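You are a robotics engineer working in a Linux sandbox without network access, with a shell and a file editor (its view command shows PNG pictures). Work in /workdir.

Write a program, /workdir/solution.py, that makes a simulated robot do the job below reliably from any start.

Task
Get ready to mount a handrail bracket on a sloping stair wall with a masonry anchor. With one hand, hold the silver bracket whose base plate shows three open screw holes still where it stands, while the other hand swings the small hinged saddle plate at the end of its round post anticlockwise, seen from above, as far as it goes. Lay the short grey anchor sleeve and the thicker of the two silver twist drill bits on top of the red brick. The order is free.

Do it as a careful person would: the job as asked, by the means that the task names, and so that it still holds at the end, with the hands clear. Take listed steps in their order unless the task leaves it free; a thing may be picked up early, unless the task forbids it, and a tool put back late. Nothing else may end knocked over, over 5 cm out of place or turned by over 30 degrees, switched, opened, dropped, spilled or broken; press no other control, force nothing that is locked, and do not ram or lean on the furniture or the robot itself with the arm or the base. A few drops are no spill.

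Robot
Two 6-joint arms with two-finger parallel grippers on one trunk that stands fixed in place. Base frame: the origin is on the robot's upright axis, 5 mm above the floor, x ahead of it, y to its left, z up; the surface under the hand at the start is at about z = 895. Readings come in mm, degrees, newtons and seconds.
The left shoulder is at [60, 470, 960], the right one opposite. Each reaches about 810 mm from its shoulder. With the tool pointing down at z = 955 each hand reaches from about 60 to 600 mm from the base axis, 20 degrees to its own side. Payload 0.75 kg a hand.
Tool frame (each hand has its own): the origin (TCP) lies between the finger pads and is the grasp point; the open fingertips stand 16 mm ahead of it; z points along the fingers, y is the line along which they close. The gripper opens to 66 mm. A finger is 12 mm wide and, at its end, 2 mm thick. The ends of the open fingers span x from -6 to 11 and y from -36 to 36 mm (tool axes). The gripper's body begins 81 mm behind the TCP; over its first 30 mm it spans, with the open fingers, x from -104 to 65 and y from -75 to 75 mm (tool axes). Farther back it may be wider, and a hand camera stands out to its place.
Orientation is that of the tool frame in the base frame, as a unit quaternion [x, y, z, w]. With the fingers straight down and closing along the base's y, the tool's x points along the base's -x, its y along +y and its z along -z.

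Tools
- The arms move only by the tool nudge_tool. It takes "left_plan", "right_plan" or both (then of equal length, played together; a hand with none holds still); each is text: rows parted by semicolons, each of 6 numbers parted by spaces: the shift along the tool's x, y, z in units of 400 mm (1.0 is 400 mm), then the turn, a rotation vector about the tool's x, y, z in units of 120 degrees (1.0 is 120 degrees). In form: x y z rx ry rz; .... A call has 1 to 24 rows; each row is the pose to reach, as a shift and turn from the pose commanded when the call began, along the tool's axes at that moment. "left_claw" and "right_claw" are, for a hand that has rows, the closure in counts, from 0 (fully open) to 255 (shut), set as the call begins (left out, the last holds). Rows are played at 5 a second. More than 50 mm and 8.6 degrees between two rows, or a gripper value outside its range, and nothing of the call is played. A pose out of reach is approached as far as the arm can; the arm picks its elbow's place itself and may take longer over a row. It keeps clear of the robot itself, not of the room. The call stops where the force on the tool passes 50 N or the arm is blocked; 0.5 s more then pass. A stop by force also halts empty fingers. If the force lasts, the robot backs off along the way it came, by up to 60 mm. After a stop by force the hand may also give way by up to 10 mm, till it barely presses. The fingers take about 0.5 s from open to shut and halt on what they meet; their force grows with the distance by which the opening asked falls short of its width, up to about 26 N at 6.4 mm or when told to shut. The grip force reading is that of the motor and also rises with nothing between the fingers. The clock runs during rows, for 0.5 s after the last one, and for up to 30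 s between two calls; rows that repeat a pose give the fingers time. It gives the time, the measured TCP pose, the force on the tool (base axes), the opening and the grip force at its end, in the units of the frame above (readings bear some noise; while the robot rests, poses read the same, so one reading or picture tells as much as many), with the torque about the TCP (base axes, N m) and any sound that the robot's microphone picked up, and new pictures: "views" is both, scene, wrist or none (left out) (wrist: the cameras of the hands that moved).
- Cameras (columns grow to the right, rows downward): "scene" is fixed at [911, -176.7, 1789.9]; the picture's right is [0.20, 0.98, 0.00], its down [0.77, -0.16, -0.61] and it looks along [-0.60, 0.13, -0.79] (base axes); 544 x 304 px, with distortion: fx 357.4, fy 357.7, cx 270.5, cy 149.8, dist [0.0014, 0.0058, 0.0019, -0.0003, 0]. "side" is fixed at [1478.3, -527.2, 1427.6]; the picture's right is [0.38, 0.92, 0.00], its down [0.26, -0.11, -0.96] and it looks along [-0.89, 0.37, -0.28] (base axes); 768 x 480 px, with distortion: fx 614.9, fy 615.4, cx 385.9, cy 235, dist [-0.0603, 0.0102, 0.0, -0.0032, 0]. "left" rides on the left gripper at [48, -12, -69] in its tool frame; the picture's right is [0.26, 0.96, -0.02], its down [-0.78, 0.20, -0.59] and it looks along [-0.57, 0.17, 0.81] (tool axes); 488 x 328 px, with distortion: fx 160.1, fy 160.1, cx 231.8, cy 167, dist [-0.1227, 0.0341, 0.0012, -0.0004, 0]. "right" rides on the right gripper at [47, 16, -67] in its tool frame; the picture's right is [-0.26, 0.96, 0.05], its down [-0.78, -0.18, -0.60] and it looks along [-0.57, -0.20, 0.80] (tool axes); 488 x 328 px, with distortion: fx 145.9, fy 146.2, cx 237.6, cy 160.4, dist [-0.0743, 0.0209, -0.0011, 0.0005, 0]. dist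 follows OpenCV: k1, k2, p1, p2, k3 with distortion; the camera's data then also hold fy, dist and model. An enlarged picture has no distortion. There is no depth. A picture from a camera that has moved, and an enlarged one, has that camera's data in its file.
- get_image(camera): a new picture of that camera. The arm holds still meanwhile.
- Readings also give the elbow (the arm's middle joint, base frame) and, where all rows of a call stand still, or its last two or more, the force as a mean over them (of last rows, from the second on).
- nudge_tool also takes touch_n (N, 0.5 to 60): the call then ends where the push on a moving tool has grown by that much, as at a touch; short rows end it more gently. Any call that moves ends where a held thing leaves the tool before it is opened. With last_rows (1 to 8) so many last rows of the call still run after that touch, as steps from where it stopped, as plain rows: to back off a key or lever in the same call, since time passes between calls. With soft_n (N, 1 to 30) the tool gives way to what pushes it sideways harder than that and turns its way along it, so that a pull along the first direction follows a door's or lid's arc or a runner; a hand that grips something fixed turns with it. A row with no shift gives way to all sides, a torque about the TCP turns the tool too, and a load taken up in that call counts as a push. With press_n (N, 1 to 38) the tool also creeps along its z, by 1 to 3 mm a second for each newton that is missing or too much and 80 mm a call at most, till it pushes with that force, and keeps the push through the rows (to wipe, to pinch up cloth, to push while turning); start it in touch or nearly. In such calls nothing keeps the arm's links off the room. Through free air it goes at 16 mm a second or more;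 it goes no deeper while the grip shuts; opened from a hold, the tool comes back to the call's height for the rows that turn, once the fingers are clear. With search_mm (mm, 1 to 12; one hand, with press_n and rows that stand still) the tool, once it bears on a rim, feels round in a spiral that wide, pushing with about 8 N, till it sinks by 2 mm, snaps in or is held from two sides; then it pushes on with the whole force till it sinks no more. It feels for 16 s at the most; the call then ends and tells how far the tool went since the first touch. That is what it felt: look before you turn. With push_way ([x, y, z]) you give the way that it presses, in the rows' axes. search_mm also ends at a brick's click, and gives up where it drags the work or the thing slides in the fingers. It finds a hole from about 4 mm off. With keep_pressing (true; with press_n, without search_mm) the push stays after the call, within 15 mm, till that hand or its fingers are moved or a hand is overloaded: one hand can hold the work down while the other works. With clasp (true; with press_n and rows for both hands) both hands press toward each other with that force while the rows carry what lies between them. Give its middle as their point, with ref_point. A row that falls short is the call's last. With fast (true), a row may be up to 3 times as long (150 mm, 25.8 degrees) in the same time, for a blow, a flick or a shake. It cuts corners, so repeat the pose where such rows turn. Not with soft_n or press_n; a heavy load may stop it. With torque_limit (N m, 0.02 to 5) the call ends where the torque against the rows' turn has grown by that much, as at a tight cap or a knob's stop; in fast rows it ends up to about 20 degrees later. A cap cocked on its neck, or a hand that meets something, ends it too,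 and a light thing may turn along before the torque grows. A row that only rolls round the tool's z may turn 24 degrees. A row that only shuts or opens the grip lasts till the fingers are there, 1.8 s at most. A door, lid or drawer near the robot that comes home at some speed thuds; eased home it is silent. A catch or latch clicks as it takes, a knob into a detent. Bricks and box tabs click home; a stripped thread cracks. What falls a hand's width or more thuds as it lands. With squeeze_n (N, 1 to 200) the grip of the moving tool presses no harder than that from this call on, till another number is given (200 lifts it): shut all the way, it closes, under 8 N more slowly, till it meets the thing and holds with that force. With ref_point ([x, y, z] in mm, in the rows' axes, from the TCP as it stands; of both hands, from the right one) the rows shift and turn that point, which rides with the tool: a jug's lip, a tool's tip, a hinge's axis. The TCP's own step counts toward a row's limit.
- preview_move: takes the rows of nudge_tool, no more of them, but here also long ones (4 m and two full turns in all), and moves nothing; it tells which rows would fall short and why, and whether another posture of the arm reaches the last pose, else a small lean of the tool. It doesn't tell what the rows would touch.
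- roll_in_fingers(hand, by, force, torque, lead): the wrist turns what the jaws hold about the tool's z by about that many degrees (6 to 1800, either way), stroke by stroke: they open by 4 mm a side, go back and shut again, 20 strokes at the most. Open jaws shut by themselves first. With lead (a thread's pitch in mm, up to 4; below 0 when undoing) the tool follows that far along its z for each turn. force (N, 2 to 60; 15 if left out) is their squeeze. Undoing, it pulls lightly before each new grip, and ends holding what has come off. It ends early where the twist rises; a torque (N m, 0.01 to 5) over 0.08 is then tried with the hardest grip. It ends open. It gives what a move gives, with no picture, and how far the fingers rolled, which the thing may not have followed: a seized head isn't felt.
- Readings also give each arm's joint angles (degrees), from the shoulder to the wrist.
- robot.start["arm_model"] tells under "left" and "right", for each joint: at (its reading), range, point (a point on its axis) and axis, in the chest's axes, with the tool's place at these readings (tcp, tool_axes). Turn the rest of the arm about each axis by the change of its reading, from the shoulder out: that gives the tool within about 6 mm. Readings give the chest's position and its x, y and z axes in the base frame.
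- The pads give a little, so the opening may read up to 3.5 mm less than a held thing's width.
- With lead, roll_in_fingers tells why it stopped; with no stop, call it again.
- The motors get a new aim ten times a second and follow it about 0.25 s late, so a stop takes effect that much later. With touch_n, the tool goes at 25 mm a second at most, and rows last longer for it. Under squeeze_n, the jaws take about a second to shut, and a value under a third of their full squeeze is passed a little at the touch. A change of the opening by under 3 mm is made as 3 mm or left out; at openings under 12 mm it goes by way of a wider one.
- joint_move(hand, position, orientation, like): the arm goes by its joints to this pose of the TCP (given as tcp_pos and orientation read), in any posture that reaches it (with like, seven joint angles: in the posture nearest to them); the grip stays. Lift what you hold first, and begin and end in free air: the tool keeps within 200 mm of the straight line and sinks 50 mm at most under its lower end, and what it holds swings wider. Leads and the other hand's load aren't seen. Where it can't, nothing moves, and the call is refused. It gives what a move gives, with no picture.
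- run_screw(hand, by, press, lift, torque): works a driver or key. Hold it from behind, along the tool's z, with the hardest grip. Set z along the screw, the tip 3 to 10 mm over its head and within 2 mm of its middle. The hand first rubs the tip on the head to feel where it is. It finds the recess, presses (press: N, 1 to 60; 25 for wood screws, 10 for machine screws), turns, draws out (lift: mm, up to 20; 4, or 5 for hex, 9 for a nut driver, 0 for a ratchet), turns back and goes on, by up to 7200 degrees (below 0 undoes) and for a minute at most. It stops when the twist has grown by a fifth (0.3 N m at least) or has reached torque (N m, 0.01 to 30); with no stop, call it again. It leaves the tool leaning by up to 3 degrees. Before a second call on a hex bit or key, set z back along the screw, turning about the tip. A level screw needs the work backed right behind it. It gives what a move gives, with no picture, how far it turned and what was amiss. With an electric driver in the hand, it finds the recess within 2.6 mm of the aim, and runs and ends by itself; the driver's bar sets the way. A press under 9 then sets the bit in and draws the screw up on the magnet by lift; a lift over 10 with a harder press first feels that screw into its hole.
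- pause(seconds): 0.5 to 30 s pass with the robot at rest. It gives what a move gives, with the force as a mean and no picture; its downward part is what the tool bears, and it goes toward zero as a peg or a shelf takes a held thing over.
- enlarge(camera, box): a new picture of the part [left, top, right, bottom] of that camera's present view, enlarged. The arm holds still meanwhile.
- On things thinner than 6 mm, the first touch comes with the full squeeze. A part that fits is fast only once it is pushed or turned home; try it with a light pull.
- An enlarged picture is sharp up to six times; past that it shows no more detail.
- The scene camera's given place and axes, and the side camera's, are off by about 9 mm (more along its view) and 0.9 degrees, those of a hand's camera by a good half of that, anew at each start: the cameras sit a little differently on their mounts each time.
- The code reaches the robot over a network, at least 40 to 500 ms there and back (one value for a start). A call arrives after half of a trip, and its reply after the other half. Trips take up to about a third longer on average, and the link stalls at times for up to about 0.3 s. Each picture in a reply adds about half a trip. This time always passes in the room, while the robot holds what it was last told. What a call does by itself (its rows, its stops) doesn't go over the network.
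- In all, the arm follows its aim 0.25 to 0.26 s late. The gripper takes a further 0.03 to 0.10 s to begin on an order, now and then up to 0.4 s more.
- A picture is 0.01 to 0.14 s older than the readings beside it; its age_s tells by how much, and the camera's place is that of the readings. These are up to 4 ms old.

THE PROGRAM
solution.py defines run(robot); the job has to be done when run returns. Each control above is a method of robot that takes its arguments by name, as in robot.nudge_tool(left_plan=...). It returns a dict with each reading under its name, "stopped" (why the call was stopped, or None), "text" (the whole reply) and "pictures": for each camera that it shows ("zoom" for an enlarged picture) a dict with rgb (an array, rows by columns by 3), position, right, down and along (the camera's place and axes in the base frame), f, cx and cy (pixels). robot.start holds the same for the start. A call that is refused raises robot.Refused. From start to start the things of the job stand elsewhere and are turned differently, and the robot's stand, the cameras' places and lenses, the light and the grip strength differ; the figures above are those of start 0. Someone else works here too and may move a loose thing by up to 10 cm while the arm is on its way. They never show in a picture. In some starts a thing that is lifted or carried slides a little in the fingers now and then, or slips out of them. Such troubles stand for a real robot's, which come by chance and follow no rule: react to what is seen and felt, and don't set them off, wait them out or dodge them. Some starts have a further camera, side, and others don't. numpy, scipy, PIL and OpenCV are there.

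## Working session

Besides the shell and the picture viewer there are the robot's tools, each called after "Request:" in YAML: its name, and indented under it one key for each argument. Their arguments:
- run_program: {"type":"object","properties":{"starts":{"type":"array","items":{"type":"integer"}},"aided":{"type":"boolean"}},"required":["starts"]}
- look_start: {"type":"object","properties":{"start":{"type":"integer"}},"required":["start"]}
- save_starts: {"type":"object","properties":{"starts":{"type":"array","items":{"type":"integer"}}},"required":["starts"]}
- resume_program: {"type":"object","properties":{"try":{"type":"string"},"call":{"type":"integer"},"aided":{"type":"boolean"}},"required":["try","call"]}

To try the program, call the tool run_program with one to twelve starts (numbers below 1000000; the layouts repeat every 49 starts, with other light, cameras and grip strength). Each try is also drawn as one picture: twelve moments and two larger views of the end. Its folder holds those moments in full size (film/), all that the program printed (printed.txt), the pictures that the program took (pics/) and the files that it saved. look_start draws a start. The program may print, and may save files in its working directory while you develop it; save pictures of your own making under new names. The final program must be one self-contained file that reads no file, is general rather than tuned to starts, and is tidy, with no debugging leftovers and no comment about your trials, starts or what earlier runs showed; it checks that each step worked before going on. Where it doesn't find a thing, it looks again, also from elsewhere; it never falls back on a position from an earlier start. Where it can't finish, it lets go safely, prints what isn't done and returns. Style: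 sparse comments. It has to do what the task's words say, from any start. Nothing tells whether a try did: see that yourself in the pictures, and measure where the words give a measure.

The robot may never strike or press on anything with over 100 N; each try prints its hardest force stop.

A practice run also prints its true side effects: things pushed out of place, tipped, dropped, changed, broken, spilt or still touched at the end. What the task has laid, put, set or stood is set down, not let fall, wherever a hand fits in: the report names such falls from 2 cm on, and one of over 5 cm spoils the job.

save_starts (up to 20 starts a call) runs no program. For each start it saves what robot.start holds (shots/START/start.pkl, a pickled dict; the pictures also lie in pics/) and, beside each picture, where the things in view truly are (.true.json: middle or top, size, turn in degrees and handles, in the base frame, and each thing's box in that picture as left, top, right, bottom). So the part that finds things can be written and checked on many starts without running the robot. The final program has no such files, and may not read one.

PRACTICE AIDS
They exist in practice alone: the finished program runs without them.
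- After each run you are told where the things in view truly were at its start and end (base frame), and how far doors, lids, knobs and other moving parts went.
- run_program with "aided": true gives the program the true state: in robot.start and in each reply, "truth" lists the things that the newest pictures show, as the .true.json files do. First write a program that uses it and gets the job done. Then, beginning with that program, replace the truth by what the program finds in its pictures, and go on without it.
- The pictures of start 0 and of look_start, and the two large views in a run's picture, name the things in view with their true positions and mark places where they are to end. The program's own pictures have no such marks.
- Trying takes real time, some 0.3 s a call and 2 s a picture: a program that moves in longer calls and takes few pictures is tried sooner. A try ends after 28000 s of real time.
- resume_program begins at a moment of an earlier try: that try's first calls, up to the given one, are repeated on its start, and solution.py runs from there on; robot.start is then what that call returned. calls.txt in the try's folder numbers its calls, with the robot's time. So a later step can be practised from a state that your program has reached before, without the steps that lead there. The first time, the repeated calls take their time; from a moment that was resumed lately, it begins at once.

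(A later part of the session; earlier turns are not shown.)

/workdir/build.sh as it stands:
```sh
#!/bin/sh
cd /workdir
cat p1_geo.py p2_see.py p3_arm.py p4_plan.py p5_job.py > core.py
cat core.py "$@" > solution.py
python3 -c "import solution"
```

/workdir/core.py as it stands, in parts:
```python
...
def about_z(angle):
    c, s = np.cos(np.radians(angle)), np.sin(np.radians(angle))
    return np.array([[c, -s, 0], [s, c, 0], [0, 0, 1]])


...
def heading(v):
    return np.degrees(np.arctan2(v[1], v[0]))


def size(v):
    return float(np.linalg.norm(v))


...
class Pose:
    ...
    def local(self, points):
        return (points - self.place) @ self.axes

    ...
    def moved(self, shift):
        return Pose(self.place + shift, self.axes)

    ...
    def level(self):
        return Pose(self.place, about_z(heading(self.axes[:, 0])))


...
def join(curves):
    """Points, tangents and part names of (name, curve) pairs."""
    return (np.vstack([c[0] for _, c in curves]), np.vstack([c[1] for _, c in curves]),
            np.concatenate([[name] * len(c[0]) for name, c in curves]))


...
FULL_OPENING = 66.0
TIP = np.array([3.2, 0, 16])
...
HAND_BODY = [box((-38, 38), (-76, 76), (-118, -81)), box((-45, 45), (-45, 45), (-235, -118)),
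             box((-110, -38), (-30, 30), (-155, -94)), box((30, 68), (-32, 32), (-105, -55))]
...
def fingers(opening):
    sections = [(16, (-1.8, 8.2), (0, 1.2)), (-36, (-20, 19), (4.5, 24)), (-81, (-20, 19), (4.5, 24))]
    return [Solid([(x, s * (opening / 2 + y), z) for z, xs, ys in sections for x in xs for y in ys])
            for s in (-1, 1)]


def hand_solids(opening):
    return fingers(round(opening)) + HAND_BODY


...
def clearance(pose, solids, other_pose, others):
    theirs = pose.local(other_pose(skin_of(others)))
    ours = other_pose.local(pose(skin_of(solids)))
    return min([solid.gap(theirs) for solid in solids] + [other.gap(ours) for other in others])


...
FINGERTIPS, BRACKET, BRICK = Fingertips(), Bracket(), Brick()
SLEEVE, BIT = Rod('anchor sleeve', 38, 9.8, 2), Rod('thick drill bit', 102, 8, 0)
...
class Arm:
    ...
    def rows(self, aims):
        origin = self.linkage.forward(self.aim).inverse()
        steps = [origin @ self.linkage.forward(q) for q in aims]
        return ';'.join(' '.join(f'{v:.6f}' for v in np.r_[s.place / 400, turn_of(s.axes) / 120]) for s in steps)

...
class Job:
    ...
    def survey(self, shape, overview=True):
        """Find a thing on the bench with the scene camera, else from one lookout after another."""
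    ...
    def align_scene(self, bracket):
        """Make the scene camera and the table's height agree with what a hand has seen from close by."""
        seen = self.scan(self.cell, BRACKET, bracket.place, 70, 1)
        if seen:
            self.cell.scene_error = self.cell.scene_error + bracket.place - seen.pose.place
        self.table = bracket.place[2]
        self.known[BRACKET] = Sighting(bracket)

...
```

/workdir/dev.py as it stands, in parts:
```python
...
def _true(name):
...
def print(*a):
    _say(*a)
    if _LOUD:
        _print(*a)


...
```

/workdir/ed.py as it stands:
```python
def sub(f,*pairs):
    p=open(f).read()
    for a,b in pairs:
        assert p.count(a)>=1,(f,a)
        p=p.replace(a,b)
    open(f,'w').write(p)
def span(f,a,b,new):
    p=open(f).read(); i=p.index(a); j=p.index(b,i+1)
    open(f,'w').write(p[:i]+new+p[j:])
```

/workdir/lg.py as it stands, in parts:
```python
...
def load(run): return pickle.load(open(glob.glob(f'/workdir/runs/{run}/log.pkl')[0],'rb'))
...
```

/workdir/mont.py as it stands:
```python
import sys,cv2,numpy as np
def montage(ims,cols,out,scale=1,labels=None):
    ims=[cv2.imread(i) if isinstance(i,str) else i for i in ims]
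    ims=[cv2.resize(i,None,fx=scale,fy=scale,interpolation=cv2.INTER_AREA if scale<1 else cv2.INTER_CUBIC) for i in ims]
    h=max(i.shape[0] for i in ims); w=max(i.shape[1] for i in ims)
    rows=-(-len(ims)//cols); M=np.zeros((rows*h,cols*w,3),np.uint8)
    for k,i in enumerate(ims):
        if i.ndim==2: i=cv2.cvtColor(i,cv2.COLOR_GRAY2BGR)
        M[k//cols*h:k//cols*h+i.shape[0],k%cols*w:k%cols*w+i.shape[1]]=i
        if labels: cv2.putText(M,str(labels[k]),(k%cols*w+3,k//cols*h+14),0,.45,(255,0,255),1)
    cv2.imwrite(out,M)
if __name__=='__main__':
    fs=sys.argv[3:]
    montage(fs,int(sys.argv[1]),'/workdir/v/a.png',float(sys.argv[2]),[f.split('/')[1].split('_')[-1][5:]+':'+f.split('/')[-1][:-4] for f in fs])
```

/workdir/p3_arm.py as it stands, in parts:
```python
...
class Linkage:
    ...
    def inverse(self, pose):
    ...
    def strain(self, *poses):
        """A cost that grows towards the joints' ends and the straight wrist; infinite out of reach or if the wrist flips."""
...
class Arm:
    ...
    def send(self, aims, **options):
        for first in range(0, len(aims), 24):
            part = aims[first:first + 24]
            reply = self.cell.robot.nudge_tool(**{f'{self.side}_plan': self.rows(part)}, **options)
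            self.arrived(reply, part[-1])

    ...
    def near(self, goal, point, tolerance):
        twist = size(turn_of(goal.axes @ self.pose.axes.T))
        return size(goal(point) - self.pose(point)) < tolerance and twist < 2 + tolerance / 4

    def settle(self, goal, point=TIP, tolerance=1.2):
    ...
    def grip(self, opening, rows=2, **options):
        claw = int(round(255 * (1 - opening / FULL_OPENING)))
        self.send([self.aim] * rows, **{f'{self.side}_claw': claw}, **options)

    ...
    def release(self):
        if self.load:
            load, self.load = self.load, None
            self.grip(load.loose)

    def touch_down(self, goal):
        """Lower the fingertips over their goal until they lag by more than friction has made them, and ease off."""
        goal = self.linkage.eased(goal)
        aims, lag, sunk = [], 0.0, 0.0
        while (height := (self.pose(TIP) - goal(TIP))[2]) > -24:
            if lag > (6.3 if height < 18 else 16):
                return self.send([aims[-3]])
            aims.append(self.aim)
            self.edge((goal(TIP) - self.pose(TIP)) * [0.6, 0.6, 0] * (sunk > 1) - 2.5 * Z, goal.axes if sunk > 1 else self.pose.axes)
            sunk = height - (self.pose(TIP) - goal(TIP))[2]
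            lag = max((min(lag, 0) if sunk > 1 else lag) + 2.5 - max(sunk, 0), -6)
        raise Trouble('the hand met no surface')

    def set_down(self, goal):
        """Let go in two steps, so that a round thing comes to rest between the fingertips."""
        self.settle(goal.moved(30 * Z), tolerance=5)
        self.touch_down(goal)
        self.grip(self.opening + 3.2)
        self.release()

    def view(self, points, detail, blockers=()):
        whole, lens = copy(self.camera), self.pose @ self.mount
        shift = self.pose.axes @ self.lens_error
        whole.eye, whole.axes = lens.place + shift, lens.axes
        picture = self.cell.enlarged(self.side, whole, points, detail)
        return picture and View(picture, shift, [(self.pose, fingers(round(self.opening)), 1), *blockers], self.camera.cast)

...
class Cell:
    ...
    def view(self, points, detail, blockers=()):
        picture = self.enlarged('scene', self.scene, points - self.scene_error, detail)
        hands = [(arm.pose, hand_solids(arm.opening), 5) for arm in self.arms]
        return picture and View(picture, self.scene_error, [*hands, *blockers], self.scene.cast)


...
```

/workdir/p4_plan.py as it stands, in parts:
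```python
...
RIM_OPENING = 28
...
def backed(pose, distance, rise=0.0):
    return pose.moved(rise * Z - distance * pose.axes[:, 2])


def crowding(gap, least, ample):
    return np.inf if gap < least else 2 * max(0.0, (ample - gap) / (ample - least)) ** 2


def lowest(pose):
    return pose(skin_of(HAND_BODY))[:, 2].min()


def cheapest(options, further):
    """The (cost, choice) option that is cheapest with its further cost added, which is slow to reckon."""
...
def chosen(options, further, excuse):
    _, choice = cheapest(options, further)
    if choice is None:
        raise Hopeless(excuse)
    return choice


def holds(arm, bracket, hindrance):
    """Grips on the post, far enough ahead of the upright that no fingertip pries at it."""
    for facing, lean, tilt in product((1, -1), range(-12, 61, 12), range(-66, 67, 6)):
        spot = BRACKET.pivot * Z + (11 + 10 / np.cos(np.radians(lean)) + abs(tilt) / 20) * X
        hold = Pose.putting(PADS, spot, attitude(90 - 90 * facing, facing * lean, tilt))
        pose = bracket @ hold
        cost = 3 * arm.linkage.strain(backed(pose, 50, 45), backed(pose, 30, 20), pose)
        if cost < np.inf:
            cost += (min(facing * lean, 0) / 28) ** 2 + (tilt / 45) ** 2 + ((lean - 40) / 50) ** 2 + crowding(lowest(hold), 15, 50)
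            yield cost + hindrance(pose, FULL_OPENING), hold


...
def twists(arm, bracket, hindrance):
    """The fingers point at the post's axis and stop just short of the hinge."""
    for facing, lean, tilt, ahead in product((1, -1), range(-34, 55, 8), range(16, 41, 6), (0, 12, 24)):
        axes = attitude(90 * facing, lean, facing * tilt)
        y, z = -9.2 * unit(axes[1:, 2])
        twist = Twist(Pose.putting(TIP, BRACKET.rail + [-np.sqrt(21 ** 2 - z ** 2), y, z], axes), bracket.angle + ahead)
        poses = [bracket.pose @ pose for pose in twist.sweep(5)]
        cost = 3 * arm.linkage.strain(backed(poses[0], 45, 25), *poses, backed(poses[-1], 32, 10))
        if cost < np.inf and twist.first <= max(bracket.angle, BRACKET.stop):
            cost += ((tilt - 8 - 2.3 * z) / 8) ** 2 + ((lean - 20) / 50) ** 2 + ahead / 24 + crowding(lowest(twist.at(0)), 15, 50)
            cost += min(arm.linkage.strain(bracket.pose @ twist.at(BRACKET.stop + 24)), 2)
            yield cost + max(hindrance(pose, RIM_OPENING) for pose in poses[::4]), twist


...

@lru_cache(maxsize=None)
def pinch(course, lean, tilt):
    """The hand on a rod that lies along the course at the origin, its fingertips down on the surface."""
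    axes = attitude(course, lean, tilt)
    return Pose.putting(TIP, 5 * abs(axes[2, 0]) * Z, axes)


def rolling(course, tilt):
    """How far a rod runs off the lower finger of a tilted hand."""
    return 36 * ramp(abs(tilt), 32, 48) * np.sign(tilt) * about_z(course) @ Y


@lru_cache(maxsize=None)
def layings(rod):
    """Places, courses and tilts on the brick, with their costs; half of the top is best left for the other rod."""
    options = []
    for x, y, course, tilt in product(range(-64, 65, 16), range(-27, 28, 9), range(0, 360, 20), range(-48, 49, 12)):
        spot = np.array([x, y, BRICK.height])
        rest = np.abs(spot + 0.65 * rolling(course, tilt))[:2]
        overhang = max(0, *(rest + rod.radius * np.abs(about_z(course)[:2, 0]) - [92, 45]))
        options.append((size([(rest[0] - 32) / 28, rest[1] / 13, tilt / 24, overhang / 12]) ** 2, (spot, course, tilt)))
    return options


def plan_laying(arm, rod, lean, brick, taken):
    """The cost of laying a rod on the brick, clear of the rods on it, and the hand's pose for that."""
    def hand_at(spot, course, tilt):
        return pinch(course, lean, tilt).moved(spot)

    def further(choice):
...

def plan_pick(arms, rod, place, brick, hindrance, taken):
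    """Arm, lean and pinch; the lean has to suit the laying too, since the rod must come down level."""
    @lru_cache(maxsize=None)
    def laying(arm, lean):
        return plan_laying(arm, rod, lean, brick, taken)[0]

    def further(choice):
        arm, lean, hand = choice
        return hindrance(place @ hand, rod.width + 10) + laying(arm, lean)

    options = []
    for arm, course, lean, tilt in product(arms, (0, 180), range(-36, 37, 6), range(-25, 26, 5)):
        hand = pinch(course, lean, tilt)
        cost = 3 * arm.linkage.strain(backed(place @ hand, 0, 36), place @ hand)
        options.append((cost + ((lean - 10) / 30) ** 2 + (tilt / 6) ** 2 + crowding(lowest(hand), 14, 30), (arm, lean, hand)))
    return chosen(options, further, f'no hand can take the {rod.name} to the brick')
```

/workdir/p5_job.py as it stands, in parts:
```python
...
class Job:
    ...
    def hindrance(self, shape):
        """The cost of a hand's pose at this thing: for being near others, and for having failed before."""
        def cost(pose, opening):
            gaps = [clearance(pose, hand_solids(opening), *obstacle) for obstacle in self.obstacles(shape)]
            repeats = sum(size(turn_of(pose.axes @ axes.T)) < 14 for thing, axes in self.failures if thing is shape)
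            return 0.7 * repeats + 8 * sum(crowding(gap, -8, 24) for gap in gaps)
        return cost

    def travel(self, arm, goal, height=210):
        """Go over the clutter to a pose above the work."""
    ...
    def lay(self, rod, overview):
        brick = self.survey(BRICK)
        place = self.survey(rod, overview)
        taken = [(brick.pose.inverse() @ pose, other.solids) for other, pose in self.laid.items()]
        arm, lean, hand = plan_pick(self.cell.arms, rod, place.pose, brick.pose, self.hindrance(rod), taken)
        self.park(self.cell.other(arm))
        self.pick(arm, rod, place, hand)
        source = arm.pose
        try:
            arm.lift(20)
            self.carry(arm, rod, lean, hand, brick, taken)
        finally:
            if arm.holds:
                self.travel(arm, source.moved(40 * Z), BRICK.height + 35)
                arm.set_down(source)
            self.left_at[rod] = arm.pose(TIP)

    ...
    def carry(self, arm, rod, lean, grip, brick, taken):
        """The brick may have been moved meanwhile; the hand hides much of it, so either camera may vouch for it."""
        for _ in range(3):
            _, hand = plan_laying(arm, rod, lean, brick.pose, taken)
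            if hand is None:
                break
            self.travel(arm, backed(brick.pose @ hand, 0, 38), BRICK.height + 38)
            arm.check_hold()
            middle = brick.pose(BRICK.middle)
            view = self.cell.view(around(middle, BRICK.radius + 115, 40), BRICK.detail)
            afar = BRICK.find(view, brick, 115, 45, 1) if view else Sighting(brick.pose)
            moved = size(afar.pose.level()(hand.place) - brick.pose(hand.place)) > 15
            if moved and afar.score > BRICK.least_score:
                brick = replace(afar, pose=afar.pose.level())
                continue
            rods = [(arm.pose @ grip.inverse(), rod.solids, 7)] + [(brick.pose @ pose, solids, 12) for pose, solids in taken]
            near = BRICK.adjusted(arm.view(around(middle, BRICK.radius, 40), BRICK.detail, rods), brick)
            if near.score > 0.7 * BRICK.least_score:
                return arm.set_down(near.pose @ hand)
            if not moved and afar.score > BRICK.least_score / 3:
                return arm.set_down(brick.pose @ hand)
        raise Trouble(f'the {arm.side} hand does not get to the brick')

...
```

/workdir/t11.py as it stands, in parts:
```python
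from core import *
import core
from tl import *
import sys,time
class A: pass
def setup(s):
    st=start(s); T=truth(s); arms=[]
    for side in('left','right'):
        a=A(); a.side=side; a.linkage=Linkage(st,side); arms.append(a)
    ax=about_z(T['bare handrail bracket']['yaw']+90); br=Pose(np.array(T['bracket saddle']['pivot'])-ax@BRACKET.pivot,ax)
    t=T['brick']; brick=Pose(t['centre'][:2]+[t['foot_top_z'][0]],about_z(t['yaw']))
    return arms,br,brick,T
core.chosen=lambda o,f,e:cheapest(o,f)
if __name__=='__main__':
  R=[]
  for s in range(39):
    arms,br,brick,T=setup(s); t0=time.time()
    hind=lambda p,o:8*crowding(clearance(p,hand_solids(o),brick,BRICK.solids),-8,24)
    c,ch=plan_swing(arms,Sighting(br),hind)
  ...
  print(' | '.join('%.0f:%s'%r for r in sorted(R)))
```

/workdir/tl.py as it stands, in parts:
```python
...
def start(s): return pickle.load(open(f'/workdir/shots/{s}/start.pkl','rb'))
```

```bash
cd /workdir && cat > rr.py <<'E'
# rr.py '035*' : per call around each release: claw, opening, read tip and true rod in the true brick frame
from lg import *
for d in sorted(glob.glob('runs/'+sys.argv[1])):
    L=load(d[5:]); T={t['name']:t for t in L[0][1].get('truth') or []}; rows=[]
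    for e in L:
        if e[0]!='call': continue
        T.update({t['name']:t for t in e[4].get('truth') or []})
        if e[2]=='nudge_tool' and 'brick' in T: rows.append((e,dict(T)))
    done=set()
    for i,(e,T) in enumerate(rows):
        b=Pose(np.array(T['brick']['centre'])+32.3*Z,about_z(T['brick']['yaw']%180))
        rel=[s for s in('left','right') if 190<e[3].get(s+"_claw",0)<235]
        for n in ('thick masonry bit','lead anchor'):
            if rel and n in T and n not in done and b.local(np.array(T[n]['centre']))[2]>0:
                done.add(n); s=rel[0]; out=[]
                for e2,T2 in rows[i-int(sys.argv[2]):i+4]:
                    P=Pose(e2[4][s+'_tcp_pos'],Rotation.from_quat(e2[4][s+'_orientation']).as_matrix())
                    out.append('w%.1f t%.1f,%.1f r%.0f,%.0f'%(e2[4][s+'_gripper_width'],*b.local(P(TIP))[1:],*b.local(np.array(T2[n]['centre']))[1:]))
                print(d[5:8],d[14:],e[1],n[-4:],'t%.0f'%np.degrees(np.arcsin(P.axes[2,1])),' | '.join(out))
E
python3 rr.py '035*' 2
```

```text
035 104 178  bit t-36 w6.4 t2.7,2.7 r1,6 | w6.4 t4.5,2.7 r3,6 | w8.9 t4.4,4.5 r-3,5 | w14.0 t4.0,5.0 r-3,5 | w13.8 t5.2,4.7 r-3,5 | w14.0 t5.2,4.7 r-3,5
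035 104 292 chor t-35 w7.7 t16.0,10.6 r19,8 | w7.7 t17.0,10.4 r20,8 | w10.7 t17.3,12.3 r17,5 | w15.4 t16.6,12.6 r17,6 | w15.6 t16.9,12.7 r17,6 | w15.7 t16.5,17.3 r17,6
035 109 212  bit t-23 w6.5 t-5.4,2.1 r-6,6 | w6.5 t-3.0,2.2 r-3,6 | w8.8 t-4.1,2.8 r-5,4 | w13.3 t-4.6,3.5 r-5,4 | w13.8 t-1.8,3.7 r-5,4 | w13.8 t-2.7,4.6 r-5,4
035 109 328 chor t35 w7.7 t-0.8,3.7 r0,8 | w7.7 t0.2,3.8 r1,8 | w10.8 t0.2,6.1 r-4,5 | w15.9 t-0.3,6.9 r-4,5 | w15.9 t1.4,8.3 r-4,5 | w15.9 t2.5,8.1 r-4,5
035 116 178  bit t-35 w6.6 t4.5,5.1 r4,6 | w6.6 t5.6,5.3 r5,6 | w9.4 t5.0,7.0 r-1,4 | w13.9 t4.5,7.6 r-1,4 | w14.5 t5.9,8.7 r-1,4 | w14.5 t6.5,8.4 r-1,4
035 116 270 chor t-48 w7.8 t25.2,7.5 r26,8 | w7.8 t25.9,7.8 r26,8 | w10.9 t25.1,11.2 r-0,5 | w16.0 t24.6,11.5 r-7,5 | w15.5 t26.0,10.4 r-7,5 | w16.0 t26.7,10.8 r-7,5
035 121 175  bit t-1 w6.5 t0.8,0.3 r0,4 | w6.5 t3.0,1.5 r2,5 | w9.0 t2.8,1.6 r2,4 | w14.0 t2.8,1.7 r2,4 | w14.0 t2.9,1.9 r2,4 | w14.0 t3.0,2.4 r2,4
035 121 286 chor t2 w7.8 t-2.4,4.3 r3,5 | w7.8 t-1.1,4.5 r4,5 | w10.8 t-0.7,4.4 r4,5 | w15.8 t-0.4,6.1 r4,5 | w15.8 t-0.6,6.6 r4,5 | w15.8 t-0.5,7.6 r4,5
035 125 160  bit t34 w6.5 t-1.6,3.0 r-8,6 | w6.5 t-1.6,2.9 r-8,6 | w9.5 t-0.8,4.6 r-10,4 | w13.7 t-1.2,5.3 r-11,4 | w14.4 t-0.5,5.5 r-11,4 | w14.4 t0.5,6.3 r-11,4
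035 125 260 chor t-40 w7.6 t17.5,6.6 r12,7 | w7.6 t17.8,6.9 r13,7 | w10.3 t16.7,7.7 r-23,5 | w15.2 t16.2,8.9 r-30,5 | w16.0 t17.4,9.1 r-30,5 | w16.3 t18.6,9.2 r-30,5
035 130 165  bit t-23 w6.4 t-4.0,-0.4 r1,5 | w6.4 t-3.1,-0.2 r2,5 | w8.8 t-3.5,1.5 r-0,4 | w13.9 t-3.7,1.4 r-0,4 | w13.9 t-2.9,1.2 r-0,4 | w13.9 t-3.3,5.3 r-0,4
035 130 271 chor t24 w7.7 t13.1,-1.6 r17,6 | w7.7 t14.3,-1.1 r18,6 | w10.6 t13.3,1.0 r16,5 | w15.4 t14.2,0.6 r15,5 | w15.2 t14.9,0.6 r15,5 | w15.6 t15.3,0.5 r15,5
```

```bash
cd /workdir && python3 rr.py '037*' 2; cat only_saddle.py; python3 - <<'E'
from ed import *
sub('p3_arm.py',('''until they lag by more than friction has made them, and ease off."""''','''until they lag by more than friction has made them; gives the aim that eases off."""'''),
("                return self.send([aims[-3]])\n","                return aims[-3]\n"),
('''        self.touch_down(goal)
        self.grip(self.opening + 3.2)
        self.release()
''','''        eased = self.press_down(goal)
        self.grip(self.opening + 3.2)
        self.send([eased])
        self.release()
'''),
("    def touch_down(self, goal):\n","    def press_down(self, goal):\n"),
("    def set_down(self, goal):\n","    def touch_down(self, goal):\n        self.send([self.press_down(goal)])\n\n    def set_down(self, goal):\n"))
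E
cat > only_rods.py <<'E'


def _skip(self, overview):
    self.survey(BRICK)
    bracket = self.survey(BRACKET, overview)
    self.align_scene(_true('bracket').pose)
    self.swung = True


Job.swing_saddle = _skip
E
./build.sh dev.py only_rods.py
```

```text
037 160 148  bit t-37 w6.7 t6.7,0.9 r9,6 | w6.7 t7.6,0.9 r10,6 | w9.3 t7.2,3.5 r-7,4 | w14.2 t7.7,3.2 r-13,4 | w14.2 t7.8,3.1 r-13,4 | w14.2 t8.8,5.1 r-13,4
037 160 268 chor t22 w7.8 t18.1,2.3 r20,7 | w7.8 t20.1,2.4 r21,7 | w10.9 t19.9,3.7 r20,5 | w16.0 t19.1,3.9 r20,5 | w15.8 t20.2,4.2 r20,5 | w15.8 t20.5,4.2 r20,5


def _work(self):
    for arm in self.cell.arms:
        arm.calibrate()
    self.clear_away()
    self.attempt(BRACKET)
    return []
Job.work = _work
```

Request:
run_program:
  starts: [125,116,160,107,114]
  aided: true

```text
start 125: the program ran to its end; ended at 217 s after 209 calls; force stops 0; side effects: none; picture: runs/038_start125/film.png
truly, at the start (base frame, mm): bare handrail bracket middle [387.0, -21.0, 927.0], turned 146.0 degrees; bracket saddle middle [350.0, -76.0, 956.0], turned to -0.0 degrees (shut -40.0, open 40.0); lead anchor middle [473.0, 68.0, 895.0], turned -113.0 degrees; brick middle [624.0, 61.0, 923.0], turned 103.0 degrees; thick masonry bit middle [503.0, 44.0, 894.0], turned -28.0 degrees; pointed pan-head screw middle [465.0, 114.0, 895.0], turned 29.0 degrees; machine screw middle [554.0, -134.0, 894.0], turned 68.0 degrees; machine screw middle [560.0, -110.0, 894.0], turned 87.0 degrees; concrete screw middle [560.0, -237.0, 895.0], turned -67.0 degrees; concrete screw middle [562.0, -246.0, 895.0], turned -63.0 degrees; concrete screw middle [561.0, -255.0, 895.0], turned -59.0 degrees
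truly, at the end (base frame, mm): bare handrail bracket middle [387.0, -21.0, 927.0], turned 146.0 degrees; bracket saddle middle [350.0, -76.0, 956.0], turned to -0.0 degrees (shut -40.0, open 40.0); lead anchor middle [676.0, -10.0, 960.0], turned -26.0 degrees; brick middle [622.0, 62.0, 923.0], turned 103.0 degrees; thick masonry bit middle [613.0, 95.0, 959.0], turned -5.0 degrees; drill speed slider middle [506.0, -561.0, 1134.0], slid to 0.0 (shut 0.0, open 12.0); hammer drill middle [512.0, -566.0, 1031.0], turned 56.0 degrees; blow-out pump middle [346.0, 511.0, 911.0], turned -174.0 degrees; drill trigger middle [540.0, -584.0, 1053.0], slid to -0.0 (shut 0.0, open 8.0); drill mode collar middle [560.0, -598.0, 1100.0], turned to 45.0 degrees (shut 0.0, open 90.0); pointed pan-head screw middle [466.0, 117.0, 895.0], turned 32.0 degrees
truly, parts that move: bracket saddle turns from -40 (shut) to 40 (open) degrees: -0 at the start, -0 to -0 on the way, -0 at the end; drill speed slider slides from 0 (shut) to 12 (open) mm: 0 at the start, 0 to 0 on the way, 0 at the end; drill direction switch slides from -5 (shut) to 5 (open) mm: -0 at the start, -0 to -0 on the way, -0 at the end; drill trigger slides from 0 (shut) to 8 (open) mm: -0 at the start, -0 to -0 on the way, -0 at the end; drill mode collar turns from 0 (shut) to 90 (open) degrees: 45 at the start, 45 to 45 on the way, 45 at the end

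start 116: the program ran to its end; ended at 252 s after 202 calls; force stops 0; side effects: none; picture: runs/038_start116/film.png
truly, at the start (base frame, mm): bare handrail bracket middle [375.0, -18.0, 927.0], turned 137.0 degrees; bracket saddle middle [330.0, -67.0, 956.0], turned to -0.0 degrees (shut -40.0, open 40.0); lead anchor middle [479.0, 61.0, 895.0], turned -113.0 degrees; brick middle [636.0, 46.0, 923.0], turned 97.0 degrees; thick masonry bit middle [509.0, 36.0, 894.0], turned -29.0 degrees; pointed pan-head screw middle [471.0, 107.0, 895.0], turned 28.0 degrees; machine screw middle [556.0, -143.0, 894.0], turned 67.0 degrees; machine screw middle [563.0, -119.0, 894.0], turned 86.0 degrees; concrete screw middle [561.0, -246.0, 895.0], turned -68.0 degrees; concrete screw middle [562.0, -254.0, 895.0], turned -64.0 degrees; concrete screw middle [561.0, -264.0, 895.0], turned -60.0 degrees; thin masonry bit middle [570.0, -366.0, 893.0], turned -60.0 degrees; drill chuck middle [530.0, -502.0, 1100.0], turned to 0.0 degrees (shut 0.0, open 150.0); drill mode collar middle [518.0, -532.0, 1100.0], turned to 45.0 degrees (shut 0.0, open 90.0); bracket cover plate middle [671.0, -233.0, 894.0], turned 9.0 degrees; drill trigger middle [508.0, -554.0, 1053.0], slid to -0.0 (shut 0.0, open 8.0)
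truly, at the end (base frame, mm): bare handrail bracket middle [375.0, -18.0, 927.0], turned 137.0 degrees; bracket saddle middle [330.0, -67.0, 956.0], turned to -0.0 degrees (shut -40.0, open 40.0); lead anchor middle [671.0, -14.0, 960.0], turned -4.0 degrees; brick middle [634.0, 46.0, 923.0], turned 97.0 degrees; thick masonry bit middle [625.0, 89.0, 959.0], turned -13.0 degrees; drill chuck middle [530.0, -502.0, 1100.0], turned to 0.0 degrees (shut 0.0, open 150.0); drill mode collar middle [518.0, -532.0, 1100.0], turned to 45.0 degrees (shut 0.0, open 90.0); drill speed slider middle [492.0, -592.0, 1133.0], slid to 0.0 (shut 0.0, open 12.0); blow-out pump middle [359.0, 506.0, 911.0], turned -175.0 degrees; drill direction switch middle [501.0, -571.0, 1071.0], slid to -0.0 (shut -5.0, open 5.0); drill trigger middle [508.0, -554.0, 1053.0], slid to -0.0 (shut 0.0, open 8.0); hammer drill middle [495.0, -585.0, 1031.0], turned 157.0 degrees; pointed pan-head screw middle [472.0, 108.0, 895.0], turned 29.0 degrees
truly, parts that move: bracket saddle turns from -40 (shut) to 40 (open) degrees: -0 at the start, -0 to -0 on the way, -0 at the end; drill chuck turns from 0 (shut) to 150 (open) degrees: 0 at the start, 0 to 0 on the way, 0 at the end; drill mode collar turns from 0 (shut) to 90 (open) degrees: 45 at the start, 45 to 45 on the way, 45 at the end; drill trigger slides from 0 (shut) to 8 (open) mm: -0 at the start, -0 to -0 on the way, -0 at the end; drill speed slider slides from 0 (shut) to 12 (open) mm: 0 at the start, 0 to 0 on the way, 0 at the end; drill direction switch slides from -5 (shut) to 5 (open) mm: -0 at the start, -0 to -0 on the way, -0 at the end; pack release button turns from 0 (shut) to 12 (open) degrees: -0 at the start, -0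 to -0 on the way, -0 at the end

start 160: the program ran to its end; ended at 270 s after 208 calls; force stops 0; side effects: none; picture: runs/038_start160/film.png
truly, at the start (base frame, mm): bare handrail bracket middle [450.0, 65.0, 936.0], turned 175.0 degrees; bracket saddle middle [445.0, -1.0, 965.0], turned to -0.0 degrees (shut -40.0, open 40.0); lead anchor middle [493.0, 184.0, 904.0], turned -110.0 degrees; brick middle [640.0, 178.0, 932.0], turned 96.0 degrees; thick masonry bit middle [525.0, 161.0, 903.0], turned -26.0 degrees; pointed pan-head screw middle [483.0, 229.0, 904.0], turned 32.0 degrees; machine screw middle [583.0, -15.0, 903.0], turned 71.0 degrees; concrete screw middle [594.0, -117.0, 904.0], turned -65.0 degrees; concrete screw middle [596.0, -126.0, 904.0], turned -60.0 degrees; concrete screw middle [596.0, -135.0, 904.0], turned -56.0 degrees; machine screw middle [588.0, 9.0, 903.0], turned 89.0 degrees; thin masonry bit middle [611.0, -237.0, 902.0], turned -57.0 degrees; drill chuck middle [605.0, -371.0, 1109.0], turned to 0.0 degrees (shut 0.0, open 150.0); drill mode collar middle [589.0, -400.0, 1109.0], turned to 45.0 degrees (shut 0.0, open 90.0)
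truly, at the end (base frame, mm): bare handrail bracket middle [450.0, 65.0, 936.0], turned 175.0 degrees; bracket saddle middle [445.0, -1.0, 965.0], turned to -0.0 degrees (shut -40.0, open 40.0); lead anchor middle [649.0, 139.0, 969.0], turned -38.0 degrees; brick middle [639.0, 180.0, 932.0], turned 96.0 degrees; thick masonry bit middle [632.0, 224.0, 968.0], turned 125.0 degrees; drill speed slider middle [558.0, -457.0, 1142.0], slid to 0.0 (shut 0.0, open 12.0); hammer drill middle [561.0, -450.0, 1040.0], turned 151.0 degrees; drill mode collar middle [589.0, -400.0, 1109.0], turned to 45.0 degrees (shut 0.0, open 90.0); drill direction switch middle [568.0, -437.0, 1080.0], slid to -0.0 (shut -5.0, open 5.0); drill chuck middle [605.0, -371.0, 1109.0], turned to 0.0 degrees (shut 0.0, open 150.0); drill trigger middle [577.0, -421.0, 1062.0], slid to -0.0 (shut 0.0, open 8.0); pointed pan-head screw middle [483.0, 229.0, 904.0], turned 32.0 degrees; battery pack middle [572.0, -431.0, 924.0], turned 151.0 degrees
truly, parts that move: bracket saddle turns from -40 (shut) to 40 (open) degrees: -0 at the start, -0 to -0 on the way, -0 at the end; drill chuck turns from 0 (shut) to 150 (open) degrees: 0 at the start, 0 to 0 on the way, 0 at the end; drill mode collar turns from 0 (shut) to 90 (open) degrees: 45 at the start, 45 to 45 on the way, 45 at the end; drill speed slider slides from 0 (shut) to 12 (open) mm: 0 at the start, 0 to 0 on the way, 0 at the end; drill direction switch slides from -5 (shut) to 5 (open) mm: -0 at the start, -0 to -0 on the way, -0 at the end; drill trigger slides from 0 (shut) to 8 (open) mm: -0 at the start, -0 to -0 on the way, -0 at the end

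start 107: the program ran to its end; ended at 256 s after 256 calls; force stops 0; side effects: none; picture: runs/038_start107/film.png
truly, at the start (base frame, mm): bare handrail bracket middle [458.0, 111.0, 941.0], turned 120.0 degrees; bracket saddle middle [401.0, 77.0, 970.0], turned to -0.0 degrees (shut -40.0, open 40.0); lead anchor middle [570.0, 209.0, 909.0], turned -122.0 degrees; brick middle [703.0, 161.0, 937.0], turned -94.0 degrees; thick masonry bit middle [596.0, 180.0, 908.0], turned -38.0 degrees; drill speed slider middle [482.0, -434.0, 1147.0], slid to 0.0 (shut 0.0, open 12.0); hammer drill middle [489.0, -432.0, 1045.0], turned 106.0 degrees; drill direction switch middle [504.0, -428.0, 1084.0], slid to -0.0 (shut -5.0, open 5.0); drill trigger middle [522.0, -423.0, 1066.0], slid to -0.0 (shut 0.0, open 8.0); drill mode collar middle [545.0, -417.0, 1114.0], turned to 45.0 degrees (shut 0.0, open 90.0); drill chuck middle [576.0, -408.0, 1114.0], turned to 0.0 degrees (shut 0.0, open 150.0); battery pack middle [511.0, -426.0, 929.0], turned 106.0 degrees; safety goggles middle [437.0, -629.0, 938.0], turned 100.0 degrees; pointed pan-head screw middle [570.0, 255.0, 908.0], turned 19.0 degrees; pack release button middle [567.0, -410.0, 924.0], turned to -0.0 degrees (shut 0.0, open 12.0); machine screw middle [626.0, 18.0, 908.0], turned 77.0 degrees
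truly, at the end (base frame, mm): bare handrail bracket middle [458.0, 111.0, 941.0], turned 120.0 degrees; bracket saddle middle [401.0, 77.0, 970.0], turned to -0.0 degrees (shut -40.0, open 40.0); lead anchor middle [779.0, 107.0, 909.0], turned -3.0 degrees; brick middle [700.0, 162.0, 937.0], turned -95.0 degrees; thick masonry bit middle [705.0, 196.0, 973.0], turned 136.0 degrees; drill speed slider middle [482.0, -434.0, 1147.0], slid to 0.0 (shut 0.0, open 12.0); hammer drill middle [489.0, -432.0, 1045.0], turned 106.0 degrees; drill direction switch middle [504.0, -428.0, 1084.0], slid to -0.0 (shut -5.0, open 5.0); drill trigger middle [522.0, -423.0, 1066.0], slid to -0.0 (shut 0.0, open 8.0); drill mode collar middle [545.0, -417.0, 1114.0], turned to 45.0 degrees (shut 0.0, open 90.0); drill chuck middle [576.0, -408.0, 1114.0], turned to 0.0 degrees (shut 0.0, open 150.0); battery pack middle [511.0, -426.0, 929.0], turned 106.0 degrees; pack release button middle [567.0, -410.0, 924.0], turned to -0.0 degrees (shut 0.0, open 12.0)
truly, parts that move: bracket saddle turns from -40 (shut) to 40 (open) degrees: -0 at the start, -0 to -0 on the way, -0 at the end; drill speed slider slides from 0 (shut) to 12 (open) mm: 0 at the start, 0 to 0 on the way, 0 at the end; drill direction switch slides from -5 (shut) to 5 (open) mm: -0 at the start, -0 to -0 on the way, -0 at the end; drill trigger slides from 0 (shut) to 8 (open) mm: -0 at the start, -0 to -0 on the way, -0 at the end; drill mode collar turns from 0 (shut) to 90 (open) degrees: 45 at the start, 45 to 45 on the way, 45 at the end; drill chuck turns from 0 (shut) to 150 (open) degrees: 0 at the start, 0 to 0 on the way, 0 at the end; pack release button turns from 0 (shut) to 12 (open) degrees: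 -0 at the start, -0 to -0 on the way, -0 at the end
anchor sleeve: no hand can take the anchor sleeve to the brick
anchor sleeve: no hand can take the anchor sleeve to the brick
Not done: the anchor sleeve is not on the brick

start 114: the program ran to its end; ended at 208 s after 222 calls; force stops 0; side effects: none; picture: runs/038_start114/film.png
truly, at the start (base frame, mm): bare handrail bracket middle [402.0, -89.0, 933.0], turned 116.0 degrees; bracket saddle middle [342.0, -118.0, 962.0], turned to -0.0 degrees (shut -40.0, open 40.0); lead anchor middle [485.0, 55.0, 901.0], turned -113.0 degrees; brick middle [630.0, 114.0, 929.0], turned 112.0 degrees; thick masonry bit middle [515.0, 30.0, 900.0], turned -29.0 degrees; pointed pan-head screw middle [478.0, 100.0, 901.0], turned 28.0 degrees; machine screw middle [562.0, -149.0, 900.0], turned 67.0 degrees; machine screw middle [569.0, -125.0, 900.0], turned 86.0 degrees; concrete screw middle [567.0, -252.0, 901.0], turned -68.0 degrees; concrete screw middle [569.0, -261.0, 901.0], turned -64.0 degrees; concrete screw middle [568.0, -270.0, 901.0], turned -60.0 degrees
truly, at the end (base frame, mm): bare handrail bracket middle [402.0, -89.0, 933.0], turned 116.0 degrees; bracket saddle middle [342.0, -118.0, 962.0], turned to -0.0 degrees (shut -40.0, open 40.0); lead anchor middle [663.0, 41.0, 966.0], turned 8.0 degrees; brick middle [629.0, 114.0, 929.0], turned 112.0 degrees; thick masonry bit middle [608.0, 143.0, 965.0], turned 175.0 degrees; drill speed slider middle [514.0, -584.0, 1139.0], slid to 0.0 (shut 0.0, open 12.0); blow-out pump middle [365.0, 499.0, 917.0], turned -175.0 degrees; hammer drill middle [519.0, -589.0, 1037.0], turned 43.0 degrees; drill trigger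 middle [542.0, -614.0, 1059.0], slid to -0.0 (shut 0.0, open 8.0); drill mode collar middle [558.0, -631.0, 1106.0], turned to 45.0 degrees (shut 0.0, open 90.0); concrete screw middle [568.0, -270.0, 901.0], turned -60.0 degrees; concrete screw middle [569.0, -261.0, 901.0], turned -64.0 degrees
truly, parts that move: bracket saddle turns from -40 (shut) to 40 (open) degrees: -0 at the start, -0 to -0 on the way, -0 at the end; drill speed slider slides from 0 (shut) to 12 (open) mm: 0 at the start, 0 to 0 on the way, 0 at the end; drill trigger slides from 0 (shut) to 8 (open) mm: -0 at the start, -0 to -0 on the way, -0 at the end; drill mode collar turns from 0 (shut) to 90 (open) degrees: 45 at the start, 45 to 45 on the way, 45 at the end
```

```bash
cd /workdir && python3 rr.py '038*' 1
```

```text
038 107 78  bit t-47 w6.3 t13.5,10.8 r12,6 | w9.4 t13.9,12.2 r1,4 | w9.8 t14.7,12.0 r-2,4 | w12.9 t14.6,13.4 r-2,4 | w13.6 t15.0,14.5 r-2,4
038 107 180 chor t51 w7.3 t24.2,12.0 r23,8 | w10.1 t24.1,13.0 r-35,5 | w10.5 t25.5,13.0 r-82,-60 | w15.4 t25.5,14.8 r-82,-60 | w15.4 t25.8,14.9 r-82,-60
038 114 78  bit t-38 w6.5 t10.1,-3.7 r20,7 | w8.8 t9.7,-3.6 r10,4 | w8.8 t10.6,-3.8 r9,4 | w13.9 t10.3,-2.4 r9,4 | w13.9 t9.6,-1.0 r9,4
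038 114 201 chor t-36 w7.7 t16.2,-3.0 r37,8 | w9.9 t15.4,-2.1 r4,5 | w10.0 t16.4,-2.0 r-4,5 | w15.3 t15.6,-0.3 r-4,5 | w15.8 t17.0,0.0 r-4,5
038 116 77  bit t-35 w6.6 t5.4,4.8 r6,6 | w8.8 t4.9,5.9 r4,4 | w8.2 t5.7,5.5 r5,4 | w13.3 t6.4,6.9 r6,4 | w13.8 t6.5,7.2 r6,4
038 116 169 chor t-48 w7.8 t24.0,8.5 r23,8 | w10.9 t22.5,11.8 r-16,5 | w10.4 t23.6,9.3 r-29,5 | w15.1 t22.1,11.0 r-29,5 | w15.6 t23.3,11.4 r-29,5
038 125 109  bit t-35 w6.5 t2.0,4.1 r1,5 | w8.0 t1.9,4.7 r0,4 | w8.0 t2.8,4.9 r0,4 | w12.5 t2.0,6.1 r1,4 | w14.1 t2.8,6.5 r1,4
038 125 190 chor t-49 w8.0 t31.4,3.6 r21,8 | w9.9 t29.8,4.5 r-19,5 | w9.5 t30.3,3.9 r-36,5 | w14.1 t29.9,5.7 r-36,5 | w15.2 t30.5,6.2 r-36,5
038 160 83  bit t25 w6.6 t1.1,2.6 r2,5 | w9.3 t0.5,4.7 r1,4 | w9.1 t3.4,3.3 r2,4 | w13.3 t2.7,4.0 r2,4 | w14.1 t3.2,4.2 r2,4
038 160 188 chor t34 w7.8 t7.1,2.4 r7,8 | w10.9 t6.4,5.0 r-6,5 | w10.9 t7.7,3.9 r-6,5 | w15.7 t6.6,4.7 r-7,5 | w15.8 t8.3,5.7 r-7,5
```

```bash
cd /workdir; cat t24.py lg.py; python3 - <<'E'
import pickle
s=pickle.load(open('shots/1/start.pkl','rb'))
print(s['arm_model']['left']['range'], s['arm_model']['left']['at'])
E
ls shots | tr '\n' ' '
```

```text
# pick and laying plans for the shots
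from t11 import *
out=[]
for s in [int(a) for a in sys.argv[1:]] or range(39):
    arms,br,brick,T=setup(s); taken=[]; o='%d'%s
    hind=lambda p,o:8*sum(crowding(clearance(p,hand_solids(o),a,b.solids),-8,24) for a,b in((brick,BRICK),(br,BRACKET)))
    for rod,n in((BIT,'thick masonry bit'),(SLEEVE,'lead anchor')):
        t=T[n]; place=Pose(np.array(t['centre'])-4.3*Z,about_z(t['yaw']+90))
        c,ch=plan_pick(arms,rod,place,brick,hind,taken)
        if not ch: o+=' none'; continue
        _,h=plan_laying(ch[0],rod,ch[1],brick,taken); p=h(TIP); co=heading(h.axes[:,1])+90; tl=np.degrees(np.arcsin([ch[2].axes[2,1],h.axes[2,1]]))
        q=Pose(p*[1,1,0]+65*Z+rolling(co,-tl[1]),about_z(co)); g=' g%.0f'%clearance(q,rod.solids,*taken[0]) if taken else ''; taken.append((q,rod.solids))
        o+=' %s c%.0f l%d t%.0f/%.0f (%.0f,%.0f>%.0f)%s'%(ch[0].side[0],c,ch[1],*tl,*p[:2],q.place[1],g)
    out.append(o)
print('\n'.join(out))
import pickle,sys,glob
from core import *
from mont import montage
SH={s.name:s for s in(BRACKET,BRICK,SLEEVE,BIT)}
_S={}
def solid(c):
    k=c.tobytes()
    if k not in _S: _S[k]=Solid(c)
    return _S[k]
def load(run): return pickle.load(open(glob.glob(f'/workdir/runs/{run}/log.pkl')[0],'rb'))
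def view_of(k):
    p,shift,bl=k
    return View(dict(p,rgb=cv2.imdecode(p['rgb'],1)),shift,[(Pose(a,b),[solid(c) for c in cs],m) for a,b,cs,m in bl],p.get('cast',1))
def sg(p): return p and Sighting(Pose(p[0],p[1]),p[2],p[3])
def draw(view,shape,s,im=None,col=(0,255,0)):
    if im is None: im=np.ascontiguousarray(view.rgb[...,::-1]).astype(np.uint8)
    pts=s.pose(shape.shown_outline(view,s)[0]) if shape.bulky else shape.probes(view,s.pose,np.linspace(-1,1,12),[-1,1]).reshape(-1,3)
    for u in view.project(pts): cv2.circle(im,tuple(int(round(v)) for v in u),1,col,-1)
    return im
def finds(L): return [e for e in L if e[0]=='find']
if __name__=='__main__':
    L=load(sys.argv[1]); want=[int(a) for a in sys.argv[4:]]; ims=[];lab=[]
    for e in finds(L):
        if e[1] in want or not want:
            ims.append(draw(view_of(e[3]),SH[e[2]],sg(e[7]))); lab.append('%d %.2f'%(e[1],e[7][3]))
    montage(ims,int(sys.argv[2]),'v/a.png',float(sys.argv[3]),lab)
[[-175.0, 175.0], [-104.0, 70.0], [0.0, 0.0], [2.0, 178.0], [-175.0, 175.0], [-105.0, 126.0], [-175.0, 175.0]] [50.18, 8.89, 0.0, 67.86, -0.1, 103.94, 50.03]
0 1 10 11 12 13 14 15 16 17 18 19 2 20 21 22 23 24 25 26 27 28 29 3 30 31 32 33 34 35 36 37 38 4 5 6 7 8 9 
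```

```bash
cd /workdir && cp p4_plan.py p4_v36.txt && python3 - <<'E'
from ed import *
sub('p3_arm.py',('''until they lag by more than friction has made them; gives the aim that eases off."""''','''until they lag by more than friction has made them, and ease off."""'''),
("                return aims[-3]\n","                return self.send([aims[-3]])\n"),
("    def touch_down(self, goal):\n        self.send([self.press_down(goal)])\n\n",""),
("    def press_down(self, goal):\n","    def touch_down(self, goal):\n"))
span('p3_arm.py','    def set_down(self','    def view(self, points, detail, blockers=()):\n        whole','''    def set_down(self, goal, dip=0.0):
        """A light grip lets a rod that dips turn level as it lands; opening in two steps keeps it from rolling."""
        self.settle(goal.moved((30 + dip / 2) * Z), tolerance=5)
        self.grip(self.opening - 0.5, 1)
        self.touch_down(goal)
        self.grip(self.opening + 3.2)
        self.release()

''')
span('p4_plan.py','def rolling(','def plan_pick','''@lru_cache(maxsize=None)
def layings(rod):
    """Places, courses and tilts on the brick, with their costs. From a hand that is tilted more, a rod rolls away."""
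    options = []
    for x, y, course, tilt in product(range(-64, 65, 16), range(-27, 28, 9), range(0, 360, 15), range(-24, 25, 12)):
        overhang = max(0, *(np.abs([x, y]) + rod.radius * np.abs(about_z(course)[:2, 0]) - [92, 45]))
        cost = size([(abs(x) - 32) / 28, y / 13, tilt / 18, overhang / 12]) ** 2
        options.append((cost, (np.array([x, y, BRICK.height]), course, tilt)))
    return options


def plan_laying(arm, rod, lean, brick, hindrance, taken):
    """The cost of laying a rod on the brick, clear of the rods on it, and the hand's pose for that."""
    def hand_at(spot, course, tilt):
        return pinch(course, lean, tilt).moved(spot)

    def further(choice):
        (spot, course, _), hand = choice, hand_at(*choice)
        cost = 3 * arm.linkage.strain((brick @ hand).moved(20 * Z))
        for other in taken if cost < np.inf else ():
            cost += 4 * crowding(clearance(Pose(spot, about_z(course)), rod.solids, *other), 3, 33)
            cost += crowding(clearance(hand, fingers(18), *other), 5, 18)
        return cost + hindrance(brick @ hand, HAND_BODY) if cost < np.inf else cost

    cost, choice = cheapest(layings(rod), further)
    return cost, choice and hand_at(*choice)


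''')
p=open('p4_plan.py').read(); p=p[:p.index('def plan_pick')]+'''def plan_pick(arms, rod, place, brick, hindrance, taken):
    """Arm, pinch and the lean for the laying, which is best near that of the pinch, so that the rod comes down level."""
    @lru_cache(maxsize=None)
    def laying(arm, lean):
        return plan_laying(arm, rod, lean, brick, hindrance, taken)[0]

    def sequel(arm, lean):
        leans = [(((later - lean) / 18) ** 2, later) for later in range(-42, 55, 6) if abs(later - lean) < 45]
        return cheapest(leans, lambda later: laying(arm, later))

    def further(choice):
        arm, hand, lean = choice
        return hindrance(place @ hand, hand_solids(rod.width + 10)) + sequel(arm, lean)[0]

    options = []
    for arm, course, lean, tilt in product(arms, (0, 180), range(-36, 37, 6), range(-25, 26, 5)):
        hand = pinch(course, lean, tilt)
        cost = 3 * arm.linkage.strain(backed(place @ hand, 0, 36), place @ hand)
        options.append((cost + ((lean - 10) / 30) ** 2 + (tilt / 6) ** 2 + crowding(lowest(hand), 14, 30), (arm, hand, lean)))
    arm, hand, lean = chosen(options, further, f'no hand can take the {rod.name} to the brick')
    return arm, hand, sequel(arm, lean)[1]


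'''
open('p4_plan.py','w').write(p)
sub('p4_plan.py',('hindrance(pose, FULL_OPENING)','hindrance(pose, hand_solids(FULL_OPENING))'),('hindrance(pose, RIM_OPENING)','hindrance(pose, hand_solids(RIM_OPENING))'))
sub('p5_job.py',('def cost(pose, opening):','def cost(pose, solids):'),('clearance(pose, hand_solids(opening), *obstacle)','clearance(pose, solids, *obstacle)'),
('arm, lean, hand = plan_pick','arm, hand, lean = plan_pick'),
('plan_laying(arm, rod, lean, brick.pose, taken)','plan_laying(arm, rod, lean, brick.pose, self.hindrance(rod), taken)'),
('''            self.travel(arm, backed(brick.pose @ hand, 0, 38), BRICK.height + 38)
''','''            dip = rod.radius * abs((hand @ grip.inverse()).axes[2, 0])
            self.travel(arm, backed(brick.pose @ hand, 0, 38 + dip / 2), BRICK.height + 38 + dip / 2)
'''),('arm.set_down(near.pose @ hand)','arm.set_down(near.pose @ hand, dip)'),('arm.set_down(brick.pose @ hand)','arm.set_down(brick.pose @ hand, dip)'))
E
./build.sh dev.py only_rods.py; cat t11.py | head -30; cat > t24.py <<'E'
# pick and laying plans for the shots
from t11 import *
import time
out=[]
for s in [int(a) for a in sys.argv[1:]] or range(39):
    arms,br,brick,T=setup(s); taken=[]; o='%d'%s; t0=time.time()
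    hind=lambda p,o:8*sum(crowding(clearance(p,o,a,b.solids),-8,24) for a,b in((brick,BRICK),(br,BRACKET)))
    for rod,n in((BIT,'thick masonry bit'),(SLEEVE,'lead anchor')):
        t=T[n]; place=Pose(np.array(t['centre'])-4.3*Z,about_z(t['yaw']+90))
        try: a,g,l=plan_pick(arms,rod,place,brick,hind,taken)
        except Hopeless: o+=' none'; continue
        c,h=plan_laying(a,rod,l,brick,hind,taken); p=h(TIP); co=heading(h.axes[:,1])+90; tl=np.degrees(np.arcsin([g.axes[2,1],h.axes[2,1]]))
        q=Pose(p*[1,1,0]+65*Z,about_z(co)); gp=' g%.0f'%clearance(q,rod.solids,*taken[0]) if taken else ''; taken.append((q,rod.solids))
        o+=' %s c%.0f l%.0f/%d t%.0f/%.0f (%.0f,%.0f,%.0f)%s'%(a.side[0],c,np.degrees(np.arctan2(g.axes[2,0],-g.axes[2,2])),l,*tl,*p[:2],co%180,gp)
    out.append(o+' %.0fs'%(time.time()-t0))
print('\n'.join(out))
E
python3 t24.py
```

```text
from core import *
import core
from tl import *
import sys,time
class A: pass
def setup(s):
    st=start(s); T=truth(s); arms=[]
    for side in('left','right'):
        a=A(); a.side=side; a.linkage=Linkage(st,side); arms.append(a)
    ax=about_z(T['bare handrail bracket']['yaw']+90); br=Pose(np.array(T['bracket saddle']['pivot'])-ax@BRACKET.pivot,ax)
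    t=T['brick']; brick=Pose(t['centre'][:2]+[t['foot_top_z'][0]],about_z(t['yaw']))
    return arms,br,brick,T
core.chosen=lambda o,f,e:cheapest(o,f)
if __name__=='__main__':
  R=[]
  for s in range(39):
    arms,br,brick,T=setup(s); t0=time.time()
    hind=lambda p,o:8*crowding(clearance(p,hand_solids(o),brick,BRICK.solids),-8,24)
    c,ch=plan_swing(arms,Sighting(br),hind)
    R.append((heading(br.axes[:,0])%360,'%d c%.1f %s'%(s,c,ch and ch[0].side[0]+'%.0f/%.0f'%tuple(np.degrees(np.arcsin([ch[1].axes[2,1],ch[1].axes[0,2]])))+' +%d'%ch[3].first+' %d,%d'%tuple(100*ch[3].pinch.axes[:2,2])+(' %.0fs'%(time.time()-t0))*(time.time()-t0>1))))
  print(' | '.join('%.0f:%s'%r for r in sorted(R)))Traceback (most recent call last):
  File "/workdir/t24.py", line 10, in <module>
    try: a,g,l=plan_pick(arms,rod,place,brick,hind,taken)
               ~~~~~~~~~^^^^^^^^^^^^^^^^^^^^^^^^^^^^^^^^^
  File "/workdir/core.py", line 1202, in plan_pick
    arm, hand, lean = chosen(options, further, f'no hand can take the {rod.name} to the brick')
    ^^^^^^^^^^^^^^^
ValueError: not enough values to unpack (expected 3, got 2)
```

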